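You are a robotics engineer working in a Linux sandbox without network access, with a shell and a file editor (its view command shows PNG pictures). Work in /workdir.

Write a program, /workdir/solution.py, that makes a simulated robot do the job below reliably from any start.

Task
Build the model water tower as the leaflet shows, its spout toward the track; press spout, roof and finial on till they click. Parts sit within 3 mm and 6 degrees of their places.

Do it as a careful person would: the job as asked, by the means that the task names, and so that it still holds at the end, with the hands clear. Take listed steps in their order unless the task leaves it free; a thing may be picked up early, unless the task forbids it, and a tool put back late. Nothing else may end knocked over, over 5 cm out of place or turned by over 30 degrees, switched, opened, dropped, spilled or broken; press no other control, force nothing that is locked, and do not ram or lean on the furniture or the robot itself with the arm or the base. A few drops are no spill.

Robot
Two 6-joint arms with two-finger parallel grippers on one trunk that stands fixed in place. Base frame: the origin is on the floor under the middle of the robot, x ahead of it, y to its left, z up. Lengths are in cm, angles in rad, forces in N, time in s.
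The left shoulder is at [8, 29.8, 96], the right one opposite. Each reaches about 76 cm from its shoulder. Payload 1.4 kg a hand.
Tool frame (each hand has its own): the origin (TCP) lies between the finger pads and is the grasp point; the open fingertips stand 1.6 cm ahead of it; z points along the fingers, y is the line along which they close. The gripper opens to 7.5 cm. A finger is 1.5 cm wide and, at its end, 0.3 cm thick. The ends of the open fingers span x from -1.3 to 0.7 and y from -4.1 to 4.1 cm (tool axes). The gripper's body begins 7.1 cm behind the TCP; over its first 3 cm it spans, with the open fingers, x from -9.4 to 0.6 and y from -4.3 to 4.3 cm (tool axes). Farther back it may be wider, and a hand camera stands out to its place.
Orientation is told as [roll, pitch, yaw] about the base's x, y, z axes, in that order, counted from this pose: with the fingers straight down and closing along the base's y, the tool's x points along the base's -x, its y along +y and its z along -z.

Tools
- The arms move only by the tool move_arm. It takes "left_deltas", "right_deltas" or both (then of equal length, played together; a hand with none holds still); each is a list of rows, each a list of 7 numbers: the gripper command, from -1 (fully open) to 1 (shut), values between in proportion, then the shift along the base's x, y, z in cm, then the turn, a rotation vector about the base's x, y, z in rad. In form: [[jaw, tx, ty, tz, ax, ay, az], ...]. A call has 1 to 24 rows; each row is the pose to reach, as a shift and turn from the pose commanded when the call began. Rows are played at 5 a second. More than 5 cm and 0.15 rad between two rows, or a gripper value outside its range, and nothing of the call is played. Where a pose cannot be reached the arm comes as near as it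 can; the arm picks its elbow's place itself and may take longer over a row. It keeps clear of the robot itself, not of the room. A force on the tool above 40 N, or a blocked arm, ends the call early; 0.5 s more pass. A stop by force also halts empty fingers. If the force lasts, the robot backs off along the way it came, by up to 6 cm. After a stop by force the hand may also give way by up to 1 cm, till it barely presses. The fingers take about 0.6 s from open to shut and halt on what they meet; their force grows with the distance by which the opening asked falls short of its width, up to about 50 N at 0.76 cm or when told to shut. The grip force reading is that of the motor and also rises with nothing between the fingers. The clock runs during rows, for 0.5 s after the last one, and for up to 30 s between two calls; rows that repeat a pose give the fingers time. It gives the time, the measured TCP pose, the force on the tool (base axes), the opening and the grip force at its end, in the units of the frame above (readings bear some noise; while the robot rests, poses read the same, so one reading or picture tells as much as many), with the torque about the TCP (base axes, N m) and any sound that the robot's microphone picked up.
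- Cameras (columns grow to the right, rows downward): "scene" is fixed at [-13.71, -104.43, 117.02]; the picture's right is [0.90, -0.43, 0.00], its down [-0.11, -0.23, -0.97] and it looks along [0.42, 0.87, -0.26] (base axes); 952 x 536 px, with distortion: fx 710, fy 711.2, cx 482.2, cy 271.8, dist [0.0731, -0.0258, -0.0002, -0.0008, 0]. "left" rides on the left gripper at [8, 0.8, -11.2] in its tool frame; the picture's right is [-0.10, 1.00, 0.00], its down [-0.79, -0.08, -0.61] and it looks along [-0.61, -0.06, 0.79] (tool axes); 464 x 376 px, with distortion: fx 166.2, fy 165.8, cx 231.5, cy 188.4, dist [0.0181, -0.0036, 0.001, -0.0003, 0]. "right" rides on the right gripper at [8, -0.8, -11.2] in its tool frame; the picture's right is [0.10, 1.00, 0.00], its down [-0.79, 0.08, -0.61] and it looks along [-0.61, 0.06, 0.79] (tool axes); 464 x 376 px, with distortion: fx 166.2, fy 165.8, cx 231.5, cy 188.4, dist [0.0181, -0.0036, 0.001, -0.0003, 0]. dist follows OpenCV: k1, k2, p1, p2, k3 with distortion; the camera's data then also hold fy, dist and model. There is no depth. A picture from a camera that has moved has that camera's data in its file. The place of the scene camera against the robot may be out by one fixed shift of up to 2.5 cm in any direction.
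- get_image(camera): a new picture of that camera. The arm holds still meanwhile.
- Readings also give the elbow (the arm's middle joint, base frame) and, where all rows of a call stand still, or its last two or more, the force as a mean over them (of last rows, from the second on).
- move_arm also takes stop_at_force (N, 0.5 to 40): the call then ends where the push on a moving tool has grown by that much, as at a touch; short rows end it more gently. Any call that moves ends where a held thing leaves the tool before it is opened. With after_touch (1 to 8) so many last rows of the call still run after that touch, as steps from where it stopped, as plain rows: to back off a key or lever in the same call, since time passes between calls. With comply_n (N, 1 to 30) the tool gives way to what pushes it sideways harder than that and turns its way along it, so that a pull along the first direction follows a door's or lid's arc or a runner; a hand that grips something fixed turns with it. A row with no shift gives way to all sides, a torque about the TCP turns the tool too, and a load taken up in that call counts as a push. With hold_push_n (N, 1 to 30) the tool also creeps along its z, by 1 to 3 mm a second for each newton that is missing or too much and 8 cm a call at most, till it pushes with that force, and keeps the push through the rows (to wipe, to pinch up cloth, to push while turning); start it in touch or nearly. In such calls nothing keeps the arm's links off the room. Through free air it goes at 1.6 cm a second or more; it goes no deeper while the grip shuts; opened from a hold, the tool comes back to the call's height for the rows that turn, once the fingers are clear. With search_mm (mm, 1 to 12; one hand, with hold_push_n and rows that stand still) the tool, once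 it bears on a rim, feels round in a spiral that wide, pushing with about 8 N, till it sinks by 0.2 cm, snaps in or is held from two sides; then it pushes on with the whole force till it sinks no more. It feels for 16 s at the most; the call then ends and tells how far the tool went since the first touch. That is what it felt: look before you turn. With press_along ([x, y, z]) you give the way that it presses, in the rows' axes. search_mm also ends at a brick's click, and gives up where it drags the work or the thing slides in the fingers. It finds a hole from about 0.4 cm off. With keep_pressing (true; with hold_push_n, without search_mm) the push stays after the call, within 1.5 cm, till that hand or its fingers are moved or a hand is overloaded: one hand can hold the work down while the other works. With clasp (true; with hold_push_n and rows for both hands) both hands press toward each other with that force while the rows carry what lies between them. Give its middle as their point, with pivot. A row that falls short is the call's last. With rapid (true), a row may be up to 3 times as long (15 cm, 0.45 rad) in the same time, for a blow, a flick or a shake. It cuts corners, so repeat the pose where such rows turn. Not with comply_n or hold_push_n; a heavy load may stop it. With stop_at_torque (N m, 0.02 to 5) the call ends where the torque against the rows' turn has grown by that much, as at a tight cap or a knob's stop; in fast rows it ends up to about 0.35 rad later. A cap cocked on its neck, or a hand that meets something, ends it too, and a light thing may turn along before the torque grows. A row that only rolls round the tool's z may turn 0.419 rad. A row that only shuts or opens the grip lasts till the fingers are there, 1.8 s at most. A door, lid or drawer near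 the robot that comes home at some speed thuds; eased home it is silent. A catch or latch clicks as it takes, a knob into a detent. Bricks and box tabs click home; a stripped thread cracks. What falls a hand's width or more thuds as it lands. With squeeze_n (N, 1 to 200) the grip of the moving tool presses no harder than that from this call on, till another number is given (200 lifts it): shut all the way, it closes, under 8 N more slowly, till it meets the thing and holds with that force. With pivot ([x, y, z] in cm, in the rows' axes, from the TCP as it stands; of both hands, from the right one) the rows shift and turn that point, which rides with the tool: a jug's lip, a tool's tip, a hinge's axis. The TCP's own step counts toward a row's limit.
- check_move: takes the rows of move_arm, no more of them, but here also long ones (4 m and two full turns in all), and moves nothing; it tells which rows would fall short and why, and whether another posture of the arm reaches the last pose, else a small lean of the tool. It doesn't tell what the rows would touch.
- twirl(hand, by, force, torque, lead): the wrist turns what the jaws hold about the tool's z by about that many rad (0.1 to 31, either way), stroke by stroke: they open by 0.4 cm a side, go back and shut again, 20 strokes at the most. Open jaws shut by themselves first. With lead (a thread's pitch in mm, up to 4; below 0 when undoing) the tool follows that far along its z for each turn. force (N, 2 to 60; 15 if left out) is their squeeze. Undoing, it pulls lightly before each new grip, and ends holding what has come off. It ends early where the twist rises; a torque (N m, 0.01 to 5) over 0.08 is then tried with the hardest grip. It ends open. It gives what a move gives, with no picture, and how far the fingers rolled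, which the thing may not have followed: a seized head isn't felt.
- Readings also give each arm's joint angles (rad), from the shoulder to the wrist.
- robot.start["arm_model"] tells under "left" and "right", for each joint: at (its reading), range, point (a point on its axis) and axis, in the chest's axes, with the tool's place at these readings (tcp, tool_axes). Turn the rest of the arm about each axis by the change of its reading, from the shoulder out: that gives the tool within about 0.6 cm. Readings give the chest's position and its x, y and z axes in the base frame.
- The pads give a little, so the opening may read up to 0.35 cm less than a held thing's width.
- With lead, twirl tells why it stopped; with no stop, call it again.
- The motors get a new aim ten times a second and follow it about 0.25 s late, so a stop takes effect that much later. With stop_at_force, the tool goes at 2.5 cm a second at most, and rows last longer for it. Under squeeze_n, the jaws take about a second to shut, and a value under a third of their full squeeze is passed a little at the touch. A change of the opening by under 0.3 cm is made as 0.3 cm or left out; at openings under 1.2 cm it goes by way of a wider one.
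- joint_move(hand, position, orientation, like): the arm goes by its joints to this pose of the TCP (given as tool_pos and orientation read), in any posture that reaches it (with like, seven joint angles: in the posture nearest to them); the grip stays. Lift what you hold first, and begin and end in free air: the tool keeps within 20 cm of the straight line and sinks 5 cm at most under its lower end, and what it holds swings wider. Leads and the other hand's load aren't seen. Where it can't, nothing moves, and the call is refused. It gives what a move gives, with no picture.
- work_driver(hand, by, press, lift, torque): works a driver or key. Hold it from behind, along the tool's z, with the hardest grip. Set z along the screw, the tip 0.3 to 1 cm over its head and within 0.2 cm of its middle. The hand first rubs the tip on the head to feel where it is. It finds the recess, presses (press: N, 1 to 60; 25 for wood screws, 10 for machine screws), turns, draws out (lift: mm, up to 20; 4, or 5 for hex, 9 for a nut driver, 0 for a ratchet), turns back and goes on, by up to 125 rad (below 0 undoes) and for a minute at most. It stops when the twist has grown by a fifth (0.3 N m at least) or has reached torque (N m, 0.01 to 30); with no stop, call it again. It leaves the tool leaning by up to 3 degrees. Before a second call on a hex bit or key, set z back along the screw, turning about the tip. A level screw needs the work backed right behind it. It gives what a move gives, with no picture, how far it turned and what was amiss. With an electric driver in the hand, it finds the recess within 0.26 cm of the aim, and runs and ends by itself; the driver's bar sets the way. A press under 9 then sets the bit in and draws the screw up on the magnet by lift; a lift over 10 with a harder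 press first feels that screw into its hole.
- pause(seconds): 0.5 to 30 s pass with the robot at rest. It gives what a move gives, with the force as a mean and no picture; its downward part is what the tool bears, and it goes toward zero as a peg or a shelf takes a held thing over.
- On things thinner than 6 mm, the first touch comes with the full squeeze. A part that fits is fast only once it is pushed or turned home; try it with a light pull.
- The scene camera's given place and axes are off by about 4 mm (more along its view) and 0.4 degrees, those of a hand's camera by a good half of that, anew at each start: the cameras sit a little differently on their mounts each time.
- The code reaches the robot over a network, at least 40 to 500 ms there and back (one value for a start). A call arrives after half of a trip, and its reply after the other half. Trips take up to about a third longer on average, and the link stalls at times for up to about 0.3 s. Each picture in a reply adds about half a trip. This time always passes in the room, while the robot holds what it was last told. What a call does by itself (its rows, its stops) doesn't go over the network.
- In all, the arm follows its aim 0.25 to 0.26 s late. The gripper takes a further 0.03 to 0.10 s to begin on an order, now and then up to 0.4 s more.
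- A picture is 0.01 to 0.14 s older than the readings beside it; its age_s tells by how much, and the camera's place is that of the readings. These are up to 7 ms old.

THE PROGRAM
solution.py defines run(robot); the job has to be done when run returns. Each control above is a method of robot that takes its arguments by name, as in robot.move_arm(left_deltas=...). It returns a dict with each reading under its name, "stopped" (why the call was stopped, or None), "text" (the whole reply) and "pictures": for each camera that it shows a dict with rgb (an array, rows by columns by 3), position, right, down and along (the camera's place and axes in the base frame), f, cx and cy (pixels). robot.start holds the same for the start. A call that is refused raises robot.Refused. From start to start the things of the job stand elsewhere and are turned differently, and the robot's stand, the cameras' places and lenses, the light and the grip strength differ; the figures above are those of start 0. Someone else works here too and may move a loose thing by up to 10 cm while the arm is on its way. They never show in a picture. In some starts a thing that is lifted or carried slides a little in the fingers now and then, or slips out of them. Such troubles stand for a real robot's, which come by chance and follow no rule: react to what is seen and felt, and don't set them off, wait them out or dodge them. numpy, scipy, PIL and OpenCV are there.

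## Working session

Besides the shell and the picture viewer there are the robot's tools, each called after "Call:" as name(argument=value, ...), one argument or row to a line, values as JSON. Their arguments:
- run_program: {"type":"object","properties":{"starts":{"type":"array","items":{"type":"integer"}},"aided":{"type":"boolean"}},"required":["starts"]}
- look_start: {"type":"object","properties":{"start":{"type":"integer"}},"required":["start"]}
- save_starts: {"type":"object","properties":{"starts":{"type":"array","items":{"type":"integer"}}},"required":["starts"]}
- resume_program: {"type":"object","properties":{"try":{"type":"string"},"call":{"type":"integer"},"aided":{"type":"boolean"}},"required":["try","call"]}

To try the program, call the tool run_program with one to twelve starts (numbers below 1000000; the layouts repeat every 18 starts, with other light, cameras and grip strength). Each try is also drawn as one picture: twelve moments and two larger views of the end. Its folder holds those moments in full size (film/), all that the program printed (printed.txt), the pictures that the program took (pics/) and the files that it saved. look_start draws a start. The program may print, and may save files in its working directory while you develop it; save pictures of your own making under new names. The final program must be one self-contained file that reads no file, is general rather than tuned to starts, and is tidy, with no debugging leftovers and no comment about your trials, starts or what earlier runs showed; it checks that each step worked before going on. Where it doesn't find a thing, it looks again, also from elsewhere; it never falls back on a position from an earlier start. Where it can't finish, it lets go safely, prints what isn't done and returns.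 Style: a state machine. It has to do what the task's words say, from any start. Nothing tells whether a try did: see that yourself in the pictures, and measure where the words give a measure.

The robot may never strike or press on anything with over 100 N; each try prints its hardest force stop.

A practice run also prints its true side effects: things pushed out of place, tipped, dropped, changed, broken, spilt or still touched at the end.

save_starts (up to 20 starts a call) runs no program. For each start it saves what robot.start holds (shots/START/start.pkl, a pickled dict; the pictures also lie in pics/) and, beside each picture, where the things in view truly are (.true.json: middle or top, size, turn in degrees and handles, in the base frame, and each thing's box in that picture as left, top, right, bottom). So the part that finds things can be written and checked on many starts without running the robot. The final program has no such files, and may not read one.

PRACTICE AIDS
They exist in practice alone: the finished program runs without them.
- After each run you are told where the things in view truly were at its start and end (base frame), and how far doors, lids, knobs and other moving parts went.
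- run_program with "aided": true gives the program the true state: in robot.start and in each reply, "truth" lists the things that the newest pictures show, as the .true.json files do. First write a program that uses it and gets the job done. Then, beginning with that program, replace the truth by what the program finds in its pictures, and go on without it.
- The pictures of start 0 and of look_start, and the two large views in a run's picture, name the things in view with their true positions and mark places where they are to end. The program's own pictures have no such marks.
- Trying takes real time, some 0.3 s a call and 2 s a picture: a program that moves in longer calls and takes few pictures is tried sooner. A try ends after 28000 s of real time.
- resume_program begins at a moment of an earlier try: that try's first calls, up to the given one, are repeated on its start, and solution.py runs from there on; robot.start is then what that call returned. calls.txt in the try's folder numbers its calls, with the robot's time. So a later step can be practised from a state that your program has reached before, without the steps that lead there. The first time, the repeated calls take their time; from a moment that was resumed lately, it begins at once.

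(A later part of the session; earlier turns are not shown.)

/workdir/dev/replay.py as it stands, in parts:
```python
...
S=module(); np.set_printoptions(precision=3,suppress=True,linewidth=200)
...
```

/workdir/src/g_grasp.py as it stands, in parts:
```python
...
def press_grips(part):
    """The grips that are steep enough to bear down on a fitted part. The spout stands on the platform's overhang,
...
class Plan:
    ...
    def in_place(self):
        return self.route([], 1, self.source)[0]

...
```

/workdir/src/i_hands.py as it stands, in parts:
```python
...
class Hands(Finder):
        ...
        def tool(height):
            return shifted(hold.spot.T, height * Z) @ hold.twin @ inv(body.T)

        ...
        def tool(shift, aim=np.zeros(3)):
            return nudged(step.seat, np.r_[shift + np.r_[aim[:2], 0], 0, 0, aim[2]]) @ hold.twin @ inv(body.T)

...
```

```bash
cd /workdir; cat src/k_job.py; cat dev/dbg.py dev/build.py
```

```text
from i_hands import *
from enum import Enum
from functools import lru_cache, partial

# ----------------------------------------------------------------------------
# The state machine
# ----------------------------------------------------------------------------
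State = Enum("State", "SURVEY CHOOSE INSPECT PLAN TAKE SET_DOWN FIT REGRIP PRESS RELEASE CHECK RECOVER FINISH")
MOST_TROUBLES = 16


class Builder(Hands):
    """Each state has a method of its name that does its work and gives the next state.

    step is the leaflet's step in hand, body the part that is worked on, hold the grip that the next state uses.
    """

    def __init__(self, robot):
        super().__init__(robot)
        self.steps = leaflet_steps(self)
        self.step = self.body = self.hold = self.trouble = None
        self.troubles, self.surveys, self.straightenings = 0, 0, 0

    def build(self, state=State.SURVEY):
        while state:
            self.entering(state)  #DBG
            try:
                state = getattr(self, "on_" + state.name.lower())()
            except Trouble as trouble:
                print("%s: %s" % (state.name.lower(), trouble))
                if type(trouble) is Trouble and self.hold:
                    self.step.failed.append(self.hold)
                self.trouble, self.troubles = trouble, self.troubles + (0.5 if isinstance(trouble, Outdated) else 1)
                state = State.RECOVER if self.troubles <= MOST_TROUBLES else State.FINISH
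            if self.snapped and self.step and self.step.click:
                self.step.clicked = True
            self.snapped = False

    # -- finding things
    def on_survey(self):
        """Looks the whole table over and finds what is not where it was believed to be."""
        views = []
        if not self.surveys:
            for arm in self.arms:
                views.append(self.photograph(arm))
                self.measure_fingers(views[-1])
        self.surveys += 1
        views += self.overview(self.surveys > 1)
        unseen = [body for body in self.landmarks + [self.leaflet] if not self.review(body, views, ((22, -48), (85, 52)))]
        for view, body in itertools.product(views, self.landmarks):
            if body not in unseen:
                self.measure(view, body)
        for body in set(unseen) - {self.leaflet}:
            raise Missing(body)
        right, left = self.trestle_rack.T[1, 3], self.tank_rack.T[1, 3]
        self.wall = left + 31
        for body, slot in zip(self.bents + self.parts[-1:], RACK_SLOTS):
            if body.T is None and not self.step:
                self.plug(body, self.trestle_rack, self.trestle_rack.T @ slot, spread(0.1, 0.02))
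        for body in sorted(self.parts, key=lambda body: (not body.base, -body.shape.radius * (body.part is not CASING or 0.7))):
            if not body.holder and not self.review(body, views, ((20, right - 18), (68, left + 22))):
                body.T, body.base = None, None
        return State.SURVEY if self.surveys == 1 and len(self.known()) < len(self.bodies) else State.CHOOSE

    def review(self, body, views, area):
        """Checks that the body is where it was; if not, looks for it, and takes what is plugged into it along.
        Tells whether its place is known."""
        gone = body.T is None
        if not gone:
            near = sorted(views, key=lambda view: norm(view.T[:3, 3] - body.centre))[:4]
            self.follow(near, body)
            fits, gone = [view.fits[body] for view in near], absent(near, body)
            print("      review", body.name, " ".join("%.2f/%.0f%s" % (f.match, f.count, "" if f.good else "!") for f in fits))  #DBG
            if not gone and (body.base or overall(fits) > 0.55 or not body.part.pinches and overall(fits) > 0.45):
                return True
        before, riders = self.snapshot(), [(rider, inv(body.T) @ rider.T) for rider in self.stack(body)[1:]]
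        for rider, _ in riders:
            rider.T = None
        due = body is self.body and all(base.T is not None for base in self.step.bases)
        if not self.locate(body, views, area, self.step.seat if due else None):
            self.restore(before)
            return not gone or bool(riders) and bool(body.part.pinches)
        for rider, T in riders:
            self.plug(rider, rider.base, body.T @ T, spread(0.05, 0.01))
        return True

    def on_choose(self):
        """Picks the first step that is not done, the body for it, and what it needs."""
        self.hold = None
        for step in self.steps:
            if step.body and not step.body.base:
                step.body, step.clicked = None, False
        step = next((step for step in self.steps if not step.done), None)
        if step is None:
            if abs(self.lean) < 0.22 or self.straightenings == 3:
                return State.FINISH
            self.straightenings += 1
            step = max(self.steps, key=lambda step: step.seat[2, 3])
        held = next((arm.load for arm in self.arms if arm.load), None)
        spare = [body for body in self.parts if body.part is step.part and all(body is not s.body for s in self.steps)]
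        self.step, self.body = step, held or step.body or min(spare, key=lambda body: body.T is None)
        if step.body and not step.checked:
            self.body = step.body
            return State.CHECK
        if self.body.T is None:
            raise Missing(self.body)
        return State.PLAN if held else State.REGRIP if step.body else State.INSPECT

    def on_inspect(self):
        """Takes a close look at the body and its neighbours, with the hand above it in case it is moved."""
        body, views, believed = self.body, [], self.body.centre
        floor = TABLE_Z if body.base else apply(body.T, body.shape.vertices)[:, 2].max() - 1
        for _ in range(2):
            views.append(self.close_view(body, views, (0.75, 1.05), floor=floor))
        area = believed[:2] - body.shape.radius - 2, believed[:2] + body.shape.radius + 2
        near_seat = norm(believed - apply(self.step.seat, body.shape.centre)) < 2
        if not (self.review(body, views, area) if body.base else
                self.locate(body, views, area, self.step.seat if near_seat else None)):
            body.T, body.base = None, None
            body.decoys.append(believed)
            raise Missing(body)
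        if norm(body.centre - believed) > 2.5:
            raise Outdated("the %s has moved" % body.name)
        if self.step.sits(body):
            return self.count_in(body)
        if not body.base:
            self.rest(body)
        for other in self.known([body]):
            if other in self.parts and not other.base and norm(other.centre - body.centre) < 12:
                self.follow(views, other)
        if body.part is CASING:
            self.tell_ends(body, views)
        return State.PLAN

    def tell_ends(self, casing, views):
        """Looks at the casing from more sides till it is clear which end is its foot."""
        evidence = sum(self.siding(view, casing) for view in views)
        rises = (0.3, 0.5) if abs(casing.T[2, 2]) > 0.7 else (1.0, 1.3)
        while abs(evidence) < 1 and len(views) < 6:
            views.append(self.close_view(casing, views[-2:], rises, [casing]))
            evidence += self.siding(views[-1], casing)
        print("      upright", evidence, casing.T[:3, 2])  #DBG
        if evidence + 0.4 * casing.T[2, 2] < 0:
            self.reframe(casing, pose(rot(np.pi * X), casing.shape.high[2] * Z))

    # -- moving a part
    def on_plan(self):
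        """Finds the holds that bring the body to its seat, or else to a free place."""
        body, step, self.hold = self.body, self.step, None
        plan = Plan(self, body, step.failed, grips_of(body.part))
        holds = plan.to_seat(step.seat, step.entry) if body.part is step.part else None
        direct = bool(holds) and len(holds) == 2
        if holds is None:
            holds, self.troubles = plan.to_station(), self.troubles + 1
        if holds is None or self.troubles > MOST_TROUBLES:
            raise Trouble("there is no way to move the %s" % body.name)
        print("   plan", [(h.arm.name, h.tool[:3, 3].round(1), h.tool[:3, 2].round(2), float(h.width), h.opening and float(h.opening)) for h in holds], getattr(plan, "cost", None))  #DBG
        self.hold = holds[bool(body.holder)]
        return State.TAKE if not body.holder else State.FIT if direct else State.SET_DOWN

    def on_take(self):
        self.take(self.body, self.hold)
        return State.PLAN

    def on_set_down(self):
        self.set_down(self.body, self.hold)
        return State.CHOOSE

    def on_fit(self):
        self.fit(self.body, self.hold, self.step)
        return self.held_in_seat()

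    def on_regrip(self):
        """Takes hold of a fitted body from above."""
        self.sway(0.1)
        holds = Plan(self, self.body, self.step.failed, press_grips(self.body.part), 0 * Z).in_place()
        if holds is None:
            self.step.presses += 1
            raise Trouble("there is no way to press the %s" % self.body.name)
        self.hold = holds[0]
        print("   plan", [(h.arm.name, h.tool[:3, 3].round(1), h.tool[:3, 2].round(2), h.width, h.opening) for h in holds[:1]])  #DBG
        if self.body.part is SPOUT:
            return State.PRESS
        self.grasp(self.body, self.hold)
        return self.held_in_seat()

    def held_in_seat(self):
        step = self.step
        step.body, step.checked, self.body.base = self.body, False, step.base
        steep = self.hold.arm.tool[2, 2] < STEEP and step.part is not SPOUT
        return State.PRESS if step.to_press and steep and not self.snapped else State.RELEASE

    def on_press(self):
        step, body = self.step, self.body
        step.presses, step.checked = step.presses + 1, False
        if body.holder:
            self.bear(body.holder, body.centre)
        else:
            self.pinch_home(body, self.hold)
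        self.loosen(body, spread([0.05, 0.05, 0.1], 0.01))
        if not self.snapped:
            step.failed.append(self.hold)
        return State.RELEASE if body.holder else State.CHECK

    def on_release(self):
        if self.platform.base and self.body.part is not LADDER:
            self.straighten(self.hold.arm, self.step)
        self.release(self.body, self.hold)
        self.sway(0.15)
        return State.CHECK

    def on_check(self):
        """Looks whether the body sits in its seat; if it does not, it counts as loose again."""
        step, body, self.hold = self.step, self.body, None
        focus = [self.platform] * bool(self.platform.base) + step.bases + [body]
        near = [arm for arm in self.arms if norm(arm.camera[:3, 3] - body.centre) < 30]
        views = self.look(near, focus) if near else []
        print("  check", step.offset(body), "lean %.2f" % self.lean)  #DBG
        while len(views) < 2 or len(views) < 5 and not (seen(views, body) and step.sits(body)):
            self.loosen(body, ROCKED * (len(views) > 1))
            views.append(self.close_view(body, views[-2:], LOW_RISES, focus, step.anchors))
            print("  check", step.offset(body), "lean %.2f" % self.lean)  #DBG
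        if not seen(views, body):
            body.base = None
            raise Missing(body)
        if not step.sits(body) and not step.clicked:
            body.base = None
            raise Trouble("the %s does not sit in its place" % body.name)
        return self.count_in(body)

    def count_in(self, body):
        step = self.step
        step.body, step.checked, body.base = body, True, step.base
        self.tie(body, step.base, nudged(body.T, -step.offset(body)), spread([0.05, 0.05, 0.12], 0.03))
        return State.CHOOSE

    # -- when things go wrong, and the end
    def free_hands(self):
        """Eases both hands off, lets go of what is fitted, and gets them out of whatever they are near."""
        for arm in sorted(self.arms, key=lambda arm: not arm.load):
            near = Room(self, arm, [arm.load]).clearance(arm.q, arm.width, self.load_of(arm)) < 0.8
            if near or norm(gap(arm.sent, arm.read)[:3]) > 0.5:
                self.glide(arm, arm.read, 0.5)
            if arm.load and arm.load.base:
                opening = arm.width + 0.8
                self.let_go(arm.load)
                self.withdraw(arm, opening)
            elif near and arm.load:
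                self.glide(arm, shifted(arm.sent, 1.5 * Z), 0.5)
            elif near:
                self.withdraw(arm, arm.width + 0.6)

    def on_recover(self):
        self.hold, missing = None, isinstance(self.trouble, Missing)
        if self.step and not isinstance(self.trouble, Outdated):
            touched = any(norm(arm.tool[:3, 3] - self.step.seat[:3, 3]) < 14 for arm in self.arms)
            for step in self.steps:
                if touched and step.body in self.step.bases + [self.body]:
                    step.checked = False
            self.sway(0.2 * touched)
        self.free_hands()
        return State.SURVEY if missing or not self.step else State.CHOOSE

    def on_finish(self):
        """Sets down what a hand still holds, takes both hands clear, and tells what is not done."""
        for action in [self.free_hands] + [partial(act, arm) for act in (self.put_away, self.park) for arm in self.arms]:
            try:
                action()
            except Trouble as trouble:
                print("finish: %s" % trouble)
        undone = [step.part.name + (" (no click heard)" if step.done else "") for step in self.steps
                  if not step.done or step.click and not step.clicked]
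        print("not done: " + ", ".join(undone) if undone else "the water tower is built")

    def put_away(self, arm):
        holds = arm.load and Plan(self, arm.load, [], grips_of(arm.load.part)).to_station()
        if holds:
            self.set_down(arm.load, holds[1])


def run(robot):
    Builder(robot).build()
# ---- development only: logging, overlays, checkpoints
import pickle, os, time, sys, traceback
np.set_printoptions(precision=3, suppress=True, linewidth=200)
TRUE={'water tower footing':'footing','trestle parts rack':'trestle rack','tank parts rack':'tank rack','frost casing':'frost casing','trestle bent':'bent','tank platform':'platform','water tank':'tank','tank roof':'roof','roof finial':'finial','water spout':'spout','tower ladder':'ladder','water tower leaflet':'leaflet'}
class Rec:
    def __init__(s,r): s._r=r; s.start=r.start; s.n=0; s.truth={}; s.all={}
    def __getstate__(s): return dict(n=s.n,truth=s.truth,all=s.all)
    def __getattr__(s,name):
        if name.startswith('_'): raise AttributeError(name)
        f=getattr(s._r,name)
        def g(**kw):
            r=f(**kw); s.n+=1
            for line in r.get('text','').split('\n'):
                if 'heard' in line.lower() or (r.get('stopped') and ':' not in line[:25]): print('   #%d TEXT'%s.n,line)
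            now={}
            for t in r.get('truth') or []: now.setdefault(TRUE.get(t['name'],t['name']),[]).append((np.array(t['centre']),t['yaw'],t['tilt'],s.n))
            s.all.update(now)
            if now:
                with open('truth.pkl','ab') as fh: pickle.dump((s.n,now),fh)
            for t in r.get('truth') or []:
                k=TRUE.get(t['name'],t['name']); old=s.truth.get(k); c=np.array(t['centre'])
                held=any(a.load and a.load.name==k for a in s.world.arms)
                if old is not None and k!='bent' and not held and not old[1] and norm(c-old[0])>.45: print('   #%d TRUE MOVE'%s.n,k,old[0],c,t['yaw'],t['tilt'])
                s.truth[k]=(c,held,t['yaw'],t['tilt'])
            return r
        return g
def overlay(view,fits,bodies,px=300):
    pts=np.vstack([apply(b.pose,b.shape.vertices) for b in bodies[-1:]]); uv=view.project(pts)
    m=(uv.max(0)+uv.min(0))/2; h=int(min(150,(uv.max(0)-uv.min(0)).max()*.6+22)); sc=px/(2*h)
    M=np.array([[-sc,0,px/2+sc*m[0]],[0,-sc,px/2+sc*m[1]]])
    im=cv2.warpAffine(view.rgb.astype(np.uint8),M,(px,px),flags=cv2.INTER_CUBIC); raw=im.copy()
    for b,f in fits.items():
        if not hasattr(f,'edges'): continue
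        for uv,t in zip(view.project(apply(f.T,f.edges.local))@M[:,:2].T+M[:,2],f.trust): cv2.circle(im,tuple(int(v) for v in np.rint(uv*16)),14,(0,255,0) if t>0.5 else (255,255,0) if t>.2 else (255,0,255),-1,cv2.LINE_AA,4)
    return im,raw
_look=World.look
def fits_text(v): return ' '.join('%s[%s%.2f/%.0f%s]'%(b.name[-6:] if b.part.pinches else b.name[:3],'' if f.good else '!',f.match,f.count,' s%.0f'%f.surprise if f.surprise>9 else '') for b,f in v.fits.items() if f.count)
def true_error(w,rec,b):
    def err(x):
        c=[t for t in rec.all.get(x.name,[])]
        if not c: return None
        t=min(c,key=lambda t:norm(t[0]-x.centre)); return x.centre-t[0],t
    e,f=err(b),err(w.footing)
    if e is None or f is None or e[1][3]<rec.n-2: return ''
    return '%s err %s y%.0f t%.0f'%(b.name[-6:],(e[0]-f[0]).round(2),e[1][1]-f[1][1],e[1][2])
def look(self,arms,focus=()):
    vs=_look(self,arms,focus); rec=arms[0].robot; n=rec.n-len(arms)
    for v in vs:
        n+=1; v.T=v.arm.camera
        print('   #%d look %s'%(n,v.arm.name[0]),fits_text(v))
        if focus:
            im,raw=overlay(v,v.fits,list(focus)); cv2.putText(im,'%d%s'%(n,v.arm.name[0]),(4,18),0,0.6,(255,255,0),2)
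            os.makedirs('o',exist_ok=True); cv2.imwrite('o/%04d.jpg'%n,np.hstack([im,raw])[...,::-1],[1,90])
    more=[str(g) for g in self.gains if len(g)>7]+[true_error(self,rec,b) for b in list(focus)[-1:]]
    if any(more): print('        ',*more)
    return vs
World.look=look
PARTS={p.name:p for p in list(globals().values()) if isinstance(p,Part)}
G=globals()
class Pk(pickle.Pickler):
    def persistent_id(s,o):
        if isinstance(o,Part): return ('p',o.name)
        if isinstance(o,Shape):
            for p in PARTS.values():
                if p.shape is o: return ('s',p.name)
        if isinstance(o,type) and G.get(o.__name__) is o and o.__module__==Part.__module__: return ('c',o.__name__)
        if isinstance(o,Plan): return ('n',None)
        if isinstance(o,np.ndarray) and o.ndim==3 and o.size>400000: return ('n',None)
class Up(pickle.Unpickler):
    def persistent_load(s,i): return None if i[0]=='n' else G[i[1]] if i[0]=='c' else PARTS[i[1]] if i[0]=='p' else PARTS[i[1]].shape
def entering(self,state):
    rec=self.arms[0].robot
    print('== %d %s %s  cpu %.0f'%(rec.n,state.name,self.body.name if self.body else '',time.process_time()))
    if state.name in ('PLAN','CHOOSE') and self.body and self.body.T is not None and self.body.name in rec.truth and not self.body.holder and self.body.name!='bent':
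        t=rec.truth[self.body.name]; print('      truth',t[0],t[2:],'est',self.body.centre,'%.0f %.0f'%(np.degrees(yaw_of(self.body.T)),np.degrees(angle(self.body.T[:3,2],Z))))
    if state.name in ('SURVEY','CHOOSE','PLAN','FIT','PRESS','RELEASE','CHECK','RECOVER'):
        tr=self.trouble; self.trouble=None if state.name!='RECOVER' or isinstance(tr,Missing) else tr
        with open('ck%04d.pkl'%rec.n,'wb') as f: Pk(f).dump((self,state.name if state.name!='RECOVER' else 'SURVEY'))
        self.trouble=tr
    sys.stdout.flush()
Builder.entering=entering
def _hold_state(s): return {k:v for k,v in s.__dict__.items()}
def _spot_state(s): return dict(T=s.T,entry=s.entry)
Spot.__getstate__=_spot_state
_print=print
def print(*a,**k):
    with open('log.txt','a') as f: _print(*a,file=f,**k)
    if a and isinstance(a[0],str) and not a[0].startswith((' ','==')): _print('#%d'%REC[0].n,*a,**k)
REC=[]
def run(robot):
    if RESUME:
        w,state=Up(open(RESUME,'rb')).load(); rec=w.arms[0].robot; rec._r=robot; rec.start=robot.start; state=State[state]
    else:
        rec=Rec(robot); w=Builder(rec); state=State.SURVEY
    rec.world=w; REC.append(rec)
    if STOP:
        old=Builder.entering
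        def ent(self,state):
            old(self,state)
            if state.name=='CHOOSE' and sum(s.done for s in self.steps)>=STOP: raise KeyboardInterrupt
        Builder.entering=ent
    try: w.build(state)
    except KeyboardInterrupt: print('stopped for the test')
"""python dev/build.py [final | RUN@CALL] [stop=N] : writes solution.py"""
import sys,glob,re
args=sys.argv[1:]; final='final' in args
imports,body=set(),[]
for f in sorted(glob.glob('/workdir/src/[a-z]_*.py')):
    out=[]
    for line in open(f).read().split('\n'):
        if re.match(r'from [a-z]_\w+ import \*',line): continue
        if re.match(r'(import|from) \w',line): imports.add(line); continue
        if line.endswith('#DBG') and final: continue
        out.append(line)
    body.append('\n'.join(out).strip('\n'))
std=sorted((i for i in imports if not re.search('cv2|numpy|scipy',i)),key=lambda i:(i.startswith('from'),i)); third=sorted(imports-set(std),key=lambda i:(i.startswith('from'),i))
text=open('/workdir/src/head.txt').read()+'\n'.join(std)+'\n\n'+'\n'.join(third)+'\n\n'+'\n\n\n'.join(body)+'\n'
if not final:
    res=next((a for a in args if '@' in a),None); stop=next((int(a[5:]) for a in args if a.startswith('stop=')),0)
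    if res: r,c=res.split('@'); res=glob.glob('/workdir/runs/%s*'%r)[0]+'/ck%04d.pkl'%int(c)
    text+='\nRESUME=%r\nSTOP=%r\n'%(res,stop)+open('/workdir/dev/dbg.py').read()
open(next((a[4:] for a in args if a.startswith('out=')),'/workdir/solution.py'),'w').write(text)
```

View /workdir/start0/pics/000_scene.png

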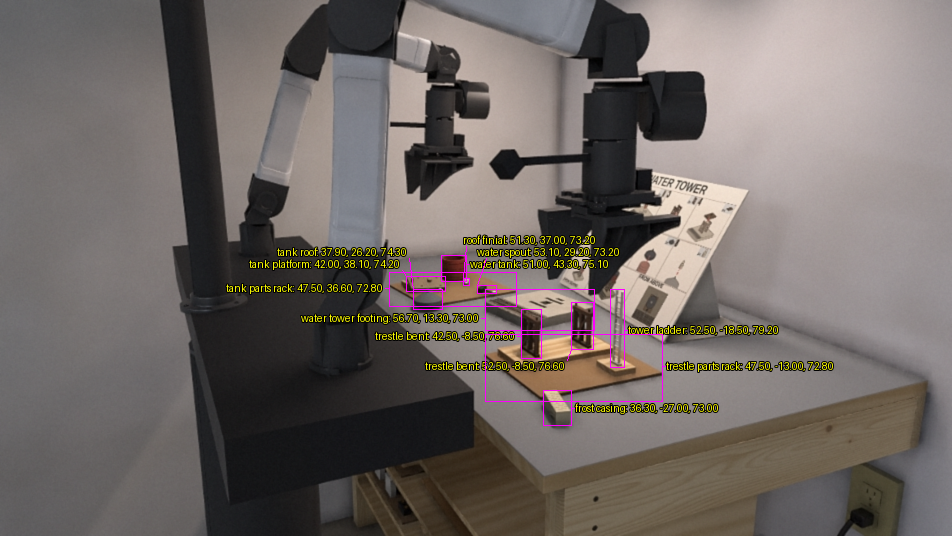

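```bash
cd /workdir; cat dev/u3.py dev/u5.py dev/u7.py dev/u1.py; ls tmp | head -80; nproc; free -g
```

```text
"""offline planning on the surveyed layouts"""
from replay import *
import time
from numpy import degrees
def load(n): return S.Up(open('/workdir/tmp/sv%d.pkl'%n,'rb')).load()
def stand(w,arm,T,width):
    arm.reads(arm.kin.forward(arm.joints(T,-1))); arm.width=width
def home(w):
    for a in w.arms: stand(w,a,S.pose(S.HAND_DOWN,[29,31*a.side,100]),7.5)
S.print=lambda *a,**k:None
if __name__=='__main__':
  for n in map(int,sys.argv[1:]):
    w=load(n); out=[]; used=[]
    for st in w.steps:
        home(w)
        b=next(b for b in w.parts if b.part is st.part and b not in used); used.append(b); t=time.process_time()
        if b.T is None: out.append(b.name+' LOST'); w.put(b,st.seat,S.spread(.1,.01)); b.base=st.base; continue
        if b.part is S.CASING and b.T[2,2]<-.5: w.reframe(b,S.pose(S.rot(np.pi*S.X),6.9*S.Z))
        if not b.base: w.rest(b)
        p=S.Plan(w,b,[],S.grips_of(b.part)); h=p.to_seat(st.seat,st.entry); t=time.process_time()-t
        s='%s:%s %.1f'%(b.name[-6:-2],'NONE' if h is None else ''.join(x.arm.name[0] for x in h[::2]),p.cost)+(' %.0fs'%t if t>8 else '')
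        w.put(b,st.seat,S.spread(.1,.01)); b.base=st.base
        if h:
            hold=h[-1]; s+=' L%.0f'%degrees(S.angle(hold.tool[:3,2],-S.Z))
            arm=hold.arm; T=S.shifted(hold.tool,(st.mouth+.3)*S.Z); stand(w,arm,T,hold.width); w.put(b,S.inv(hold.twin@hold.grip),S.spread(.1,.01),arm)
            got=[]; w.travel=lambda a,T,o=None: got.append((a,T)); t=time.process_time()
            w.watch(arm,st,[T,S.backed(hold.tool,3.5)]); eye=(got[0][1]@got[0][0].mount)[:3,3]-st.seat[:3,3]
            s+=' w%.0f/%.0f'%(S.norm(eye),time.process_time()-t)
            w.put(b,st.seat,S.spread(.1,.01)); b.base=st.base
            if st.click:
                if hold.tool[2,2]>S.STEEP:
                    g=S.Plan(w,b,[],S.press_grips(b.part)).in_place(); hold=g and g[0]
                    s+=' P'+('NONE' if not g else hold.arm.name[0]+'%.0f'%degrees(S.angle(hold.tool[:3,2],-S.Z)))
                if b.part is S.SPOUT and hold:
                    stand(w,hold.arm,hold.tool,hold.width); o=w.other(hold.arm)
                    try:
                        B=w.platform.T@w.brace_pose(o); s+=' B%.0f/%.1f'%(degrees(S.angle(B[:3,2],-S.Z)),S.Room(w,o,w.stack(w.footing)[1:]).clearance(o.joints(B),0))
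                    except S.Trouble: s+=' B NONE'
        out.append(s)
    print(n,' | '.join(out),flush=True)
from u7 import *
G=press_grips(SPOUT); print(len(G), min(hand_shape(round(w+.4,2)).distance(T,SPOUT.skin).min() for T,w,c in G))
for n in map(int,sys.argv[1:]):
    w=load(n); used=[]
    for st in w.steps[:5]:
        b=next(b for b in w.parts if b.part is st.part and b not in used); used.append(b); w.put(b,st.seat,spread(.1,.01)); b.base=st.base
    home(w); p=Plan(w,b,[],G,0*Z); h=p.in_place(); s=p.source
    for i in zip(*np.nonzero(np.isfinite(s.cost))):
        if i not in s.openings: s.verify(i)
    ok=np.isfinite(s.cost); out='%s %.1f'%(ok.sum((1,2)),(s.cost[...,0]+p.costs).min())
    if h:
        h=h[0]; a=h.arm; room=Room(w,a); t=time.process_time(); so=backed(h.tool,STAND_OFF)
        r=room.path(a.q,a.joints(so),h.opening,None,w.rng)
        out+=' %s f%s tilt %.0f o%.1f s%.2f c%.2f %s path %s %.0fs'%(a.name[0],h.grip[:3,2].round(2),np.degrees(np.arccos(abs(h.grip[2,1]))),h.opening,a.slack(h.tool),room.clearance(a.joints(h.tool),h.opening),why(room,a.joints(so),h.opening),r and len(r),time.process_time()-t)
    print(n,w.footing.T[:2,3].round(),'%.0f'%np.degrees(yaw_of(w.footing.T)),out,flush=True)
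from u3 import *
globals().update({k:v for k,v in S.__dict__.items() if k not in ('print','__name__','run')})
def ck(name,n): return S.Up(open(rundir(name)+'/ck%04d.pkl'%n,'rb')).load()[0]
def why(room,q,width,load=None):
    arm=room.arm; joints,axes,T=arm.chain(q); links=link_spheres(joints,axes,T,arm.kin.wrist_in_tool)
    hand=apply(T,HAND_POINTS+np.outer(HAND_SIDES*width/2,Y)); pts=np.vstack([hand,links[3:]]); rad=np.r_[HAND_RADII,LINK_RADII[3:]]
    r=[('table',(pts[:,2]-rad).min()-72),('wall',room.wall-(pts[:,1]+rad).max()),('self',(cdist(hand[::3],links[:10])-LINK_RADII[:10]).min()+1)]
    for i,(s,P) in enumerate(room.things):
        d=s.distance(P,pts)-rad; r.append(('%s@%s'%(np.round(s.high-s.low,1),np.round(apply(inv(T),pts[d.argmin()]),1)),d.min()))
    if len(room.spheres):
        ap=cdist(pts,room.spheres)-LINK_RADII-rad[:,None]-.5; r.append(('sph%d@%s'%(ap.min(0).argmin(),np.round(apply(inv(T),pts[ap.min(1).argmin()]),1)),ap.min()))
    return [(n,round(float(d),2)) for n,d in sorted(r,key=lambda x:x[1])[:2]]
"""offline survey of the 18 layouts: python u1.py n n n"""
from replay import *
import pickle,time
def stored(n):
    d=pickle.load(open(glob.glob('/workdir/runs/01[78]_start%d'%n)[0]+'/survey.pkl','rb')); return d
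def truths(n):
    th={}
    for c in ['scene','left','right']:
        for t in json.load(open(f'/workdir/shots/{n}/pics/000_{c}.true.json'))['things']: th[(t['name'],tuple(t['centre']))]=t
    return list(th.values())
def survey(n,quiet=True):
    d=stored(n); stub=Stub(); stub.start=d['start']; stub.p=dict(d['start']['pictures'])
    w=S.Builder(stub)
    def overview(shaken):
        vs=[]
        for s in d['shots']:
            arm=w.arms[s['hand']=='right']; stub.p[arm.name]=s['picture']
            other=w.other(arm)
            if arm.name=='right' and not any(v.arm is arm for v in vs): other.reads(S.pose(S.HAND_DOWN,[29,31,100])); w.moved(other)
            arm.reads(S.View(s['picture']).T@S.inv(arm.mount)); w.moved(arm); vs.append(w.photograph(arm))
        w.views=vs
        return vs
    w.overview=overview
    if quiet: S.print=lambda *a,**k:None
    st=w.on_survey(); S.print=print
    return w,st
def report(w,n):
    th=truths(n); out=[]
    f=[t for t in th if 'footing' in t['name']]; e0=w.footing.centre-f[0]['centre'] if f else 0
    for b in w.bodies:
        ts=[t for t in th if S.TRUE[t['name']]==b.name]
        if b.T is None: out.append(b.name+' LOST'); continue
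        if not ts or b is w.leaflet: continue
        t=min(ts,key=lambda t:S.norm(b.centre-t['centre'])); e=S.norm(b.centre-t['centre']-e0); dt=abs(np.degrees(S.angle(b.T[:3,2],S.Z))-t['tilt'])
        if b.part is S.CASING: dt=min(dt,abs(180-dt))
        if e>0.7 or dt>15 or (b.part in (S.BENT,S.LADDER) and not b.base): out.append('%s e%.1f t%.0f'%(b.name,e,dt))
    return out
if __name__=='__main__':
  for n in map(int,[a for a in sys.argv[1:] if a!='v']):
    t=time.process_time(); w,st=survey(n,'v' not in sys.argv)
    print(n,st.name,'%.0fs'%(time.process_time()-t),report(w,n),flush=True)
    w.views=None; del w.overview
    for a in w.arms: a.robot=None
    S.Pk(open('/workdir/tmp/sv%d.pkl'%n,'wb')).dump(w)
a.txt
b.txt
c.txt
d.txt
found0.pkl
found1.pkl
found10.pkl
found11.pkl
found12.pkl
found13.pkl
found14.pkl
found15.pkl
found16.pkl
found17.pkl
found2.pkl
found3.pkl
found4.pkl
found5.pkl
found6.pkl
found7.pkl
found8.pkl
found9.pkl
ref0.pkl
ref1.pkl
ref10.pkl
ref11.pkl
ref12.pkl
ref13.pkl
ref14.pkl
ref15.pkl
ref16.pkl
ref17.pkl
ref2.pkl
ref3.pkl
ref4.pkl
ref5.pkl
ref6.pkl
ref7.pkl
ref8.pkl
ref9.pkl
sv0.pkl
sv1.pkl
sv10.pkl
sv11.pkl
sv12.pkl
sv13.pkl
sv14.pkl
sv15.pkl
sv16.pkl
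sv17.pkl
sv2.pkl
sv3.pkl
sv4.pkl
sv5.pkl
sv6.pkl
sv7.pkl
sv8.pkl
sv9.pkl
2
               total        used        free      shared  buff/cache   available
Mem:               3           0           3           0           0           3
Swap:              0           0           0
```

```bash
cd /workdir; python - <<'E'
import re
s=open('dev/u3.py').read()
i=s.index("                if b.part is S.SPOUT and hold:"); j=s.index("        out.append(s)")
s=s[:i]+s[j:]
s=s.replace("if hold.tool[2,2]>S.STEEP:","if hold.tool[2,2]>S.STEEP or b.part is S.SPOUT:").replace("S.press_grips(b.part)).in_place()","S.press_grips(b.part),0*S.Z).in_place()")
open('dev/u3.py','w').write(s)
E
cat dev/replay.py | head -40; for d in runs/022_*; do echo $d; ls -la --time-style=full-iso $d | head -20; done 2>&1 | head -50
```

```text
"""Replays the looks of a run from a checkpoint with the present src.  from replay import *"""
import sys,os,glob,json,re,subprocess,types,builtins
import numpy as np, cv2
def module():
    out='/workdir/tmp/sol_%d.py'%os.getpid()
    subprocess.run(['python','/workdir/dev/build.py','out='+out],check=True)
    m=types.ModuleType('solution'); src=open(out).read(); os.remove(out); sys.modules['solution']=m
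    exec(compile(src,'sol','exec'),m.__dict__); m.print=builtins.print; m.World.look=m._look
    return m
S=module(); np.set_printoptions(precision=3,suppress=True,linewidth=200)
def rundir(name): return sorted(glob.glob('/workdir/runs/%s'%name.replace('_','_start')))[0]
IDX={}
def picture(d,n):
    if d not in IDX:
        fs=sorted((x for x in glob.glob(d+'/pics/*.json') if 'true' not in x and '/000_' not in x),key=lambda x:int(os.path.basename(x).split('_')[0]))
        ns=[int(l.split()[0]) for l in open(d+'/calls.txt') if 'get_image' in l]
        IDX[d]=dict(zip(ns[::-1],fs[::-1]))
    f=[IDX[d][n]]
    p=json.load(open(f[0])); p['rgb']=cv2.imread(f[0][:-4]+'png')[...,::-1].copy()
    return f[0].split('_')[-1][:-5],p
class Stub:
    def get_image(s,camera): return {'pictures':{camera:s.p[camera]}}
class Replay:
    def __init__(s,name,call):
        s.d=rundir(name); s.n=call
        s.w,s.state=S.Up(open(s.d+'/ck%04d.pkl'%call,'rb')).load()
        s.kind={int(l.split()[0]):l.split()[-1] for l in open(s.d+'/calls.txt')}
        s.stub=Stub(); s.stub.p={}
        for a in s.w.arms:
            a.robot=s.stub
            if not hasattr(a,'rested'): a.rested=a.q
            if not hasattr(a,'lens'):
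                p=json.load(open(s.d+'/pics/000_%s.json'%a.name)); p['rgb']=np.zeros((376,464,3)); a.lens=S.View(p)
    def goto(s,group):
        arms=[]
        for n in group:
            name,p=picture(s.d,n); arm=s.w.arms[name=='right']; s.stub.p[name]=p; arms.append(arm)
            q=arm.q; arm.reads(S.View(p).T@S.inv(arm.mount))
            if S.norm(q-arm.q)>1e-3: s.w.moved(arm)
        return arms
runs/022_start0
total 13452
drwxr-xr-x  5 agent agent    4096 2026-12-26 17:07:53.521113557 +0000 .
drwxr-xr-x 45 agent agent    4096 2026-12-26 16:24:16.317017900 +0000 ..
-rw-r--r--  1 agent agent   16495 1970-01-01 00:00:00.000000000 +0000 calls.txt
-rw-r--r--  1 agent agent  138915 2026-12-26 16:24:18.331694330 +0000 ck0000.pkl
-rw-r--r--  1 agent agent  145032 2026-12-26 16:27:12.383163066 +0000 ck0020.pkl
-rw-r--r--  1 agent agent  144141 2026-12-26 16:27:44.933550986 +0000 ck0024.pkl
-rw-r--r--  1 agent agent  144932 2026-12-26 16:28:14.864996222 +0000 ck0037.pkl
-rw-r--r--  1 agent agent  145031 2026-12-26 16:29:36.216697203 +0000 ck0067.pkl
-rw-r--r--  1 agent agent  145024 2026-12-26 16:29:42.489029821 +0000 ck0070.pkl
-rw-r--r--  1 agent agent  144239 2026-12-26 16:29:45.068248775 +0000 ck0072.pkl
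-rw-r--r--  1 agent agent  144178 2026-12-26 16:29:55.593983318 +0000 ck0077.pkl
-rw-r--r--  1 agent agent  144930 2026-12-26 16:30:33.115670431 +0000 ck0095.pkl
-rw-r--r--  1 agent agent  145026 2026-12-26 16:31:24.216561356 +0000 ck0114.pkl
-rw-r--r--  1 agent agent  145022 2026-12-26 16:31:31.321976042 +0000 ck0117.pkl
-rw-r--r--  1 agent agent  144333 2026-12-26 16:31:34.292633265 +0000 ck0119.pkl
-rw-r--r--  1 agent agent  144303 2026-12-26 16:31:58.450286765 +0000 ck0126.pkl
-rw-r--r--  1 agent agent  145022 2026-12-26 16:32:35.918522372 +0000 ck0142.pkl
-rw-r--r--  1 agent agent  145034 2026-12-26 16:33:29.232045444 +0000 ck0163.pkl
-rw-r--r--  1 agent agent  145030 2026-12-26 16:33:36.259465935 +0000 ck0166.pkl
runs/022_start3
total 10304
drwxr-xr-x  5 agent agent    4096 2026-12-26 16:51:29.997077610 +0000 .
drwxr-xr-x 45 agent agent    4096 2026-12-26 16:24:16.317017900 +0000 ..
-rw-r--r--  1 agent agent   11503 1970-01-01 00:00:00.000000000 +0000 calls.txt
-rw-r--r--  1 agent agent  138915 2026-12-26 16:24:17.518552879 +0000 ck0000.pkl
-rw-r--r--  1 agent agent  145149 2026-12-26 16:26:57.287008086 +0000 ck0020.pkl
-rw-r--r--  1 agent agent  144519 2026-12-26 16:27:46.040844230 +0000 ck0030.pkl
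-rw-r--r--  1 agent agent  145307 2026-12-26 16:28:09.473361813 +0000 ck0041.pkl
-rw-r--r--  1 agent agent  145317 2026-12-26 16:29:15.000489577 +0000 ck0066.pkl
-rw-r--r--  1 agent agent  145310 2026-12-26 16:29:21.947786473 +0000 ck0069.pkl
-rw-r--r--  1 agent agent  144512 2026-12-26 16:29:34.710008473 +0000 ck0073.pkl
-rw-r--r--  1 agent agent  144557 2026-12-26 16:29:49.156105492 +0000 ck0079.pkl
-rw-r--r--  1 agent agent  145383 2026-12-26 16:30:14.591652766 +0000 ck0090.pkl
-rw-r--r--  1 agent agent  145367 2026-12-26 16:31:01.923961354 +0000 ck0110.pkl
-rw-r--r--  1 agent agent  145360 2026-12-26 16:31:08.527089801 +0000 ck0113.pkl
-rw-r--r--  1 agent agent  144620 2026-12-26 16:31:10.858311692 +0000 ck0115.pkl
-rw-r--r--  1 agent agent  144515 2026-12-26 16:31:31.916043947 +0000 ck0121.pkl
-rw-r--r--  1 agent agent  145430 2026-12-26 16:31:55.720683208 +0000 ck0132.pkl
-rw-r--r--  1 agent agent  145327 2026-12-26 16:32:39.575955474 +0000 ck0151.pkl
-rw-r--r--  1 agent agent  145320 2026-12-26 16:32:47.081036568 +0000 ck0154.pkl
runs/022_start4
total 11004
drwxr-xr-x  5 agent agent    4096 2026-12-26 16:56:18.925088170 +0000 .
drwxr-xr-x 45 agent agent    4096 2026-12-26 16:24:16.317017900 +0000 ..
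-rw-r--r--  1 agent agent   12908 1970-01-01 00:00:00.000000000 +0000 calls.txt
-rw-r--r--  1 agent agent  138915 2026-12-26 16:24:17.280607863 +0000 ck0000.pkl
-rw-r--r--  1 agent agent  145164 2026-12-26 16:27:07.507132217 +0000 ck0020.pkl
-rw-r--r--  1 agent agent  144432 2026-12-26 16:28:09.260450656 +0000 ck0037.pkl
```

```bash
cd /workdir/dev; export OMP_NUM_THREADS=1; time ( (python u3.py 0 1 2 3 4 5 6 7 8 > ../tmp/a.txt 2>&1 &  python u3.py 9 10 11 12 13 14 15 16 17 > ../tmp/b.txt 2>&1; wait) ); cat ../tmp/a.txt ../tmp/b.txt
```

```text
0 casi:r 2.1 L66 w25/0 | be:l 0.6 L42 w32/0 | be:l 0.3 L30 w32/0 | atfo:l 2.2 L18 w25/0 | spo:lr 14.7 25s L78 w17/0 Pl64 | ta:l 0.2 L24 w20/0 | ro:l 0.6 L24 w25/0 | fini:l 7.1 L66 w16/0 Pl24 | ladd:l 8.3 L72 w25/0
1 casi:r 0.2 L24 w26/1 | be:r 0.5 L36 w33/1 | be:r 0.2 L24 w33/1 | atfo:l 3.8 L0 w25/1 | spo:l 8.4 L66 w17/0 Pr85 | ta:l 0.2 L24 w21/0 | ro:l 0.6 L0 w16/0 | fini:l 7.8 L72 w16/0 Pl12 | ladd:r 1.6 L42 w25/1
2 casi:r 0.0 L0 w25/0 | be:r 0.0 L0 w25/1 | be:r 0.0 L0 w25/1 | atfo:l 4.8 L12 w25/1 | spo:lllr 23.4 10s L6 w21/1 Pr57 | ta:l 0.2 L24 w21/1 | ro:r 0.7 L0 w20/0 | fini:l 7.2 L72 w16/0 Pr6 | ladd:r 0.7 L6 w33/0
3 casi:r 0.5 L12 w32/1 | be:r 0.0 L6 w25/1 | be:r 0.0 L0 w25/1 | atfo:l 5.4 L30 w16/1 | spo:ll 14.6 16s L66 w16/0 Pl71 | ta:l 0.1 L18 w21/1 | ro:l 0.7 L24 w25/0 | fini:l 7.4 L72 w16/0 Pr12 | ladd:r 1.8 L30 w25/0
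4 casi:r 0.0 L6 w32/1 | be:r 0.0 L0 w32/1 | be:r 0.0 L0 w32/1 | atfo:l 1.6 L18 w20/1 | spo:lrr 19.5 12s L18 w16/0 Pl66 | ta:l 0.1 L18 w21/1 | ro:l 0.6 L24 w20/1 | fini:l 5.0 L72 w16/0 Pr0 | ladd:r 0.3 L6 w33/0
5 casi:rr 9.1 L66 w26/0 | be:l 0.8 L48 w26/0 | be:l 0.3 L30 w26/0 | atfo:l 1.7 L12 w16/1 | spo:lr 13.0 24s L90 w17/0 Pl64 | ta:l 0.2 L24 w20/1 | ro:l 1.3 L24 w20/0 | fini:l 7.2 L90 w16/0 Pl24 | ladd:l 6.5 L78 w26/0
6 casi:r 0.4 L30 w26/1 | be:r 0.3 L30 w26/1 | be:l 0.5 L36 w26/0 | atfo:l 2.4 L6 w32/1 | spo:lll 21.6 22s L18 w21/1 Pr64 | ta:l 0.0 L6 w21/0 | ro:l 0.7 L18 w25/0 | fini:l 6.6 L66 w25/0 Pl12 | ladd:rl 8.0 L6 w26/0
7 casi:r 0.0 L0 w25/1 | be:r 0.0 L0 w32/1 | be:r 0.0 L6 w25/1 | atfo:l 1.2 L24 w16/1 | spo:lr 14.1 9s L66 w21/1 Pl57 | ta:l 0.0 L6 w21/1 | ro:l 0.4 L18 w20/0 | fini:ll 20.4 20s L66 w16/0 Pl6 | ladd:r 0.9 L12 w21/0
8 casi:rr 7.8 L54 w26/1 | be:r 0.1 L12 w33/1 | be:l 1.4 L18 w25/0 | atfo:l 3.4 L0 w25/1 | spo:NONE inf | ta:l 0.0 L6 w21/1 | ro:l 0.7 L18 w20/0 | fini:l 2.6 L54 w16/0 Pl12 | ladd:l 7.1 L78 w26/0
9 casi:r 1.0 L36 w26/0 | be:r 0.5 L36 w25/1 | be:r 0.6 L24 w25/1 | atfo:l 5.2 L30 w20/1 | spo:ll 13.4 24s L66 w20/0 Pl77 | ta:l 0.2 L30 w25/0 | ro:l 1.4 L30 w20/0 | fini:r 4.6 L84 w16/0 Pl30 | ladd:r 1.7 L36 w26/1
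10 casi:r 0.3 L30 w25/0 | be:r 0.2 L24 w25/1 | be:r 1.4 L36 w26/0 | atfo:l 5.0 L18 w20/1 | spo:lrrr 32.6 19s L18 w17/0 Pr64 | ta:l 0.3 L30 w26/0 | ro:l 1.2 L30 w21/0 | fini:l 5.5 L84 w16/0 Pl30 | ladd:rl 12.1 9s L84 w32/0
11 casi:r 0.1 L18 w25/1 | be:r 0.1 L12 w33/1 | be:l 0.2 L24 w26/1 | atfo:l 3.5 L12 w32/1 | spo:lll 20.5 9s L18 w21/1 Pr64 | ta:l 0.0 L0 w32/1 | ro:l 0.6 L0 w32/1 | fini:l 6.1 L60 w16/0 Pl0 | ladd:rl 9.8 L42 w25/1
12 casi:r 1.5 L24 w25/0 | be:r 0.2 L24 w32/1 | be:rr 6.2 L36 w25/0 | atfo:ll 7.7 L48 w25/1 | spo:lr 14.0 25s L66 w17/0 Pl64 | ta:l 0.6 L42 w21/1 | ro:l 0.9 L42 w20/0 Pr30 | fini:l 7.3 L66 w16/0 Pr30 | ladd:rl 11.3 10s L84 w25/0
13 casi:r 0.1 L18 w33/1 | be:r 0.1 L18 w25/1 | be:l 0.3 L30 w25/1 | atfo:l 2.6 L0 w32/1 | spo:lr 14.1 16s L66 w17/0 Pr64 | ta:l 0.1 L24 w21/1 | ro:l 0.7 L24 w21/0 | fini:l 1.1 L18 w20/0 | ladd:l 8.3 L72 w20/0
14 casi:r 3.0 L72 w26/0 | be:r 0.3 L30 w26/1 | be:l 6.1 L30 w25/0 | atfo:r 3.3 L30 w20/1 | spo:llr 24.0 19s L24 w17/1 Pr64 | ta:l 0.1 L24 w25/1 | ro:l 1.2 L24 w25/0 | fini:r 3.6 L90 w16/0 Pl24 | ladd:l 8.4 L72 w25/0
15 casi:rl 5.2 L42 w25/0 | be:r 1.2 L48 w25/0 | be:l 6.7 L54 w25/0 | atfo:l 5.6 L36 w20/0 | spo:rr 17.0 L42 w20/0 Pr64 | ta:l 0.6 L42 w21/0 | ro:l 1.1 L42 w17/0 PNONE | fini:l 3.4 L90 w16/0 PNONE | ladd:rr 10.8 L84 w25/0
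16 casi:rr 6.7 L54 w26/1 | be:r 0.0 L6 w33/1 | be:r 0.2 L18 w33/1 | atfo:l 2.7 L12 w20/1 | spo:NONE inf | ta:l 0.0 L0 w25/1 | ro:l 1.0 L6 w25/1 | fini:lr 17.6 14s L90 w16/0 Pl0 | ladd:r 4.4 L24 w21/0
17 casi:r 1.8 L18 w25/1 | be:r 0.0 L6 w25/1 | be:r 0.0 L6 w32/1 | atfo:l 1.6 L6 w25/1 | spo:NONE inf 13s | ta:l 0.0 L6 w21/1 | ro:l 0.6 L0 w16/0 | fini:ll 15.8 12s L66 w16/0 Pl0 | ladd:r 2.9 L30 w32/1
real	4m24.326s
user	8m17.302s
sys	0m1.006s
```

```bash
cd /workdir; grep -n "==\|stopped\|TEXT\|plan\|TRUE MOVE\|^[a-z]" runs/022_start0/log.txt | sed -n '/ladder/,$p' | cut -c1-260 | head -70
```

```text
601:== 491 INSPECT ladder  cpu 219
605:== 499 PLAN ladder  cpu 220
607:   plan [('left', array([ 52.9, -16.9,  82.7]), array([-0.01, -0.95, -0.31]), 0.3, 2.0), ('left', array([62.2, 15.7, 83.1]), array([ 0.14, -0.94, -0.31]), 0.3, 0.8999999999999999)] 8.389780426909914
608:== 499 TAKE ladder  cpu 228
621:== 513 PLAN ladder  cpu 228
622:   plan [('left', array([ 52.9, -16.7,  84.7]), array([ 0.04, -0.97, -0.24]), 0.24, None), ('left', array([39.5,  6.6, 74.7]), array([-0.14, -0.26, -0.96]), 0.24, 1.94), ('left', array([39.7,  6.9, 74.8]), array([-0.21, -0.36, -0.91]), 0.3, 2.0), ('left', 
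623:== 513 SET_DOWN ladder  cpu 231
629:== 525 CHOOSE ladder  cpu 232
631:== 525 INSPECT ladder  cpu 232
638:== 531 PLAN ladder  cpu 234
640:   plan [('left', array([39.8,  6.8, 74.7]), array([-0.25, -0.45, -0.86]), 0.3, 2.0), ('left', array([62.2, 15.8, 83.4]), array([ 0.13, -0.86, -0.5 ]), 0.3, 0.8999999999999999)] 5.352863858493526
641:== 531 TAKE ladder  cpu 235
660:== 548 PLAN ladder  cpu 236
661:   plan [('left', array([39.7,  7. , 77.4]), array([-0.23, -0.43, -0.87]), 0.24, None), ('left', array([62.2, 15.9, 83.3]), array([ 0.13, -0.86, -0.5 ]), 0.24, 0.84)] 2.1991068835035965
662:== 548 FIT ladder  cpu 236
786:fit: the ladder meets something above its seat
787:== 653 RECOVER ladder  cpu 243
788:== 655 CHOOSE ladder  cpu 243
789:== 655 PLAN ladder  cpu 243
790:   plan [('left', array([62.3, 15.7, 85.5]), array([ 0.14, -0.81, -0.57]), 0.24, None), ('left', array([62.2, 15.8, 82.9]), array([ 0.13, -0.8 , -0.58]), 0.24, 0.84)] 5.8812009480013225
791:== 655 FIT ladder  cpu 243
792:   #658 TRUE MOVE platform [57.8 13.4 81. ] [57.6 13.5 81.5] -82.0 7
793:   #658 TRUE MOVE spout [53.2 12.7 82.6] [53.1 13.  83.6] -83.0 7
794:   #658 TRUE MOVE roof [58.6 13.5 87.2] [59.  13.9 87.5] -26.0 7
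795:   #658 TRUE MOVE finial [58.6 13.5 89.4] [59.3 14.  89.7] 163.0 7
796:   #659 TRUE MOVE tank [58.6 13.8 83.8] [59.1 13.6 83.8] 147.0 7
797:   #659 TRUE MOVE spout [53.1 13.  83.6] [53.6 12.9 83.6] -84.0 7
798:   #659 TRUE MOVE roof [59.  13.9 87.5] [59.5 13.7 87.4] -27.0 7
799:   #659 TRUE MOVE finial [59.3 14.  89.7] [59.8 13.7 89.6] 162.0 7
803:fit: the ladder has slid in the fingers
804:== 659 RECOVER ladder  cpu 244
805:== 659 CHOOSE ladder  cpu 244
806:== 659 PLAN ladder  cpu 244
807:   plan [('left', array([64.2, 15.9, 85.7]), array([ 0.12, -0.81, -0.57]), 0.24, None), ('left', array([62.2, 15.8, 82.9]), array([ 0.13, -0.8 , -0.58]), 0.24, 0.84)] 9.888285249337217
808:== 659 FIT ladder  cpu 245
809:   #660 TEXT left joints allow a turn about the tool's z of: [0.0, -0.175]
810:   #660 TEXT stopped in row 1 (left hand): the held thing left the tool; the commanded pose is now the measured one
811:fit: the ladder is not where it was
812:== 660 RECOVER ladder  cpu 245
813:   #662 TRUE MOVE platform [58.1 13.5 81.4] [57.4 13.4 81.1] -82.0 0
814:   #662 TRUE MOVE tank [59.2 13.6 83.8] [58.2 13.5 83.5] 148.0 0
815:   #662 TRUE MOVE spout [53.7 12.9 83.6] [52.8 12.7 82.7] -83.0 0
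816:   #662 TRUE MOVE roof [59.6 13.7 87.4] [58.2 13.5 87.2] -26.0 0
817:   #662 TRUE MOVE finial [59.9 13.7 89.6] [58.2 13.5 89.4] 163.0 0
818:   #663 TEXT left joints allow a turn about the tool's z of: [0.0, -0.175]
819:   #663 TEXT stopped in row 6 (left hand): the force on the tool passed its limit at 40 N (the readings are from after the stop); the commanded pose is now the measured one
820:recover: the left arm was stopped: stopped in row 6 (left hand): the force on the tool passed its limit at 40 N (the readings are from after the stop); the commanded pose is now the measured one
821:== 663 RECOVER ladder  cpu 245
822:   #666 TEXT left joints allow a turn about the tool's z of: [0.0, -0.349]
823:   #666 TEXT stopped in row 4 (left hand): the force on the tool passed its limit at 40 N (the readings are from after the stop); the commanded pose is now the measured one
824:recover: the left arm was stopped: stopped in row 4 (left hand): the force on the tool passed its limit at 40 N (the readings are from after the stop); the commanded pose is now the measured one
825:== 666 RECOVER ladder  cpu 245
826:   #669 TEXT left joints allow a turn about the tool's z of: [0.0, -0.349]
827:   #669 TEXT stopped in row 3 (left hand): the force on the tool passed its limit at 40 N (the readings are from after the stop); the commanded pose is now the measured one
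828:recover: the left arm was stopped: stopped in row 3 (left hand): the force on the tool passed its limit at 40 N (the readings are from after the stop); the commanded pose is now the measured one
829:== 669 RECOVER ladder  cpu 245
830:   #672 TEXT left joints allow a turn about the tool's z of: [0.0, -0.349]
831:   #672 TEXT stopped in row 4 (left hand): the force on the tool passed its limit at 40 N (the readings are from after the stop); the commanded pose is now the measured one
832:recover: the left arm was stopped: stopped in row 4 (left hand): the force on the tool passed its limit at 40 N (the readings are from after the stop); the commanded pose is now the measured one
833:== 672 RECOVER ladder  cpu 246
834:   #675 TEXT left hand out of reach, approached as far as the arm can: row 5 (row 5: the arm can't take that pose from this posture; short by 0.7 cm and 0.0 rad)
835:   #675 TEXT left joints allow a turn about the tool's z of: [0.0, -0.349]
836:   #675 TEXT stopped in row 5 (left hand): the force on the tool passed its limit at 40 N (the readings are from after the stop); the commanded pose is now the measured one
837:recover: the left arm was stopped: stopped in row 5 (left hand): the force on the tool passed its limit at 40 N (the readings are from after the stop); the commanded pose is now the measured one
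838:== 675 RECOVER ladder  cpu 246
839:   #678 TEXT left hand out of reach, approached as far as the arm can: row 4 (row 4: joint 4 at its end (1 is at the shoulder); short by 0.3 cm and 0.0 rad)
840:   #678 TEXT left joints allow a turn about the tool's z of: [0.0, -0.524]
841:   #678 TEXT stopped in row 5 (left hand): the force on the tool passed its limit at 40 N (the readings are from after the stop); the commanded pose is now the measured one
842:recover: the left arm was stopped: stopped in row 5 (left hand): the force on the tool passed its limit at 40 N (the readings are from after the stop); the commanded pose is now the measured one
843:== 678 RECOVER ladder  cpu 246
```

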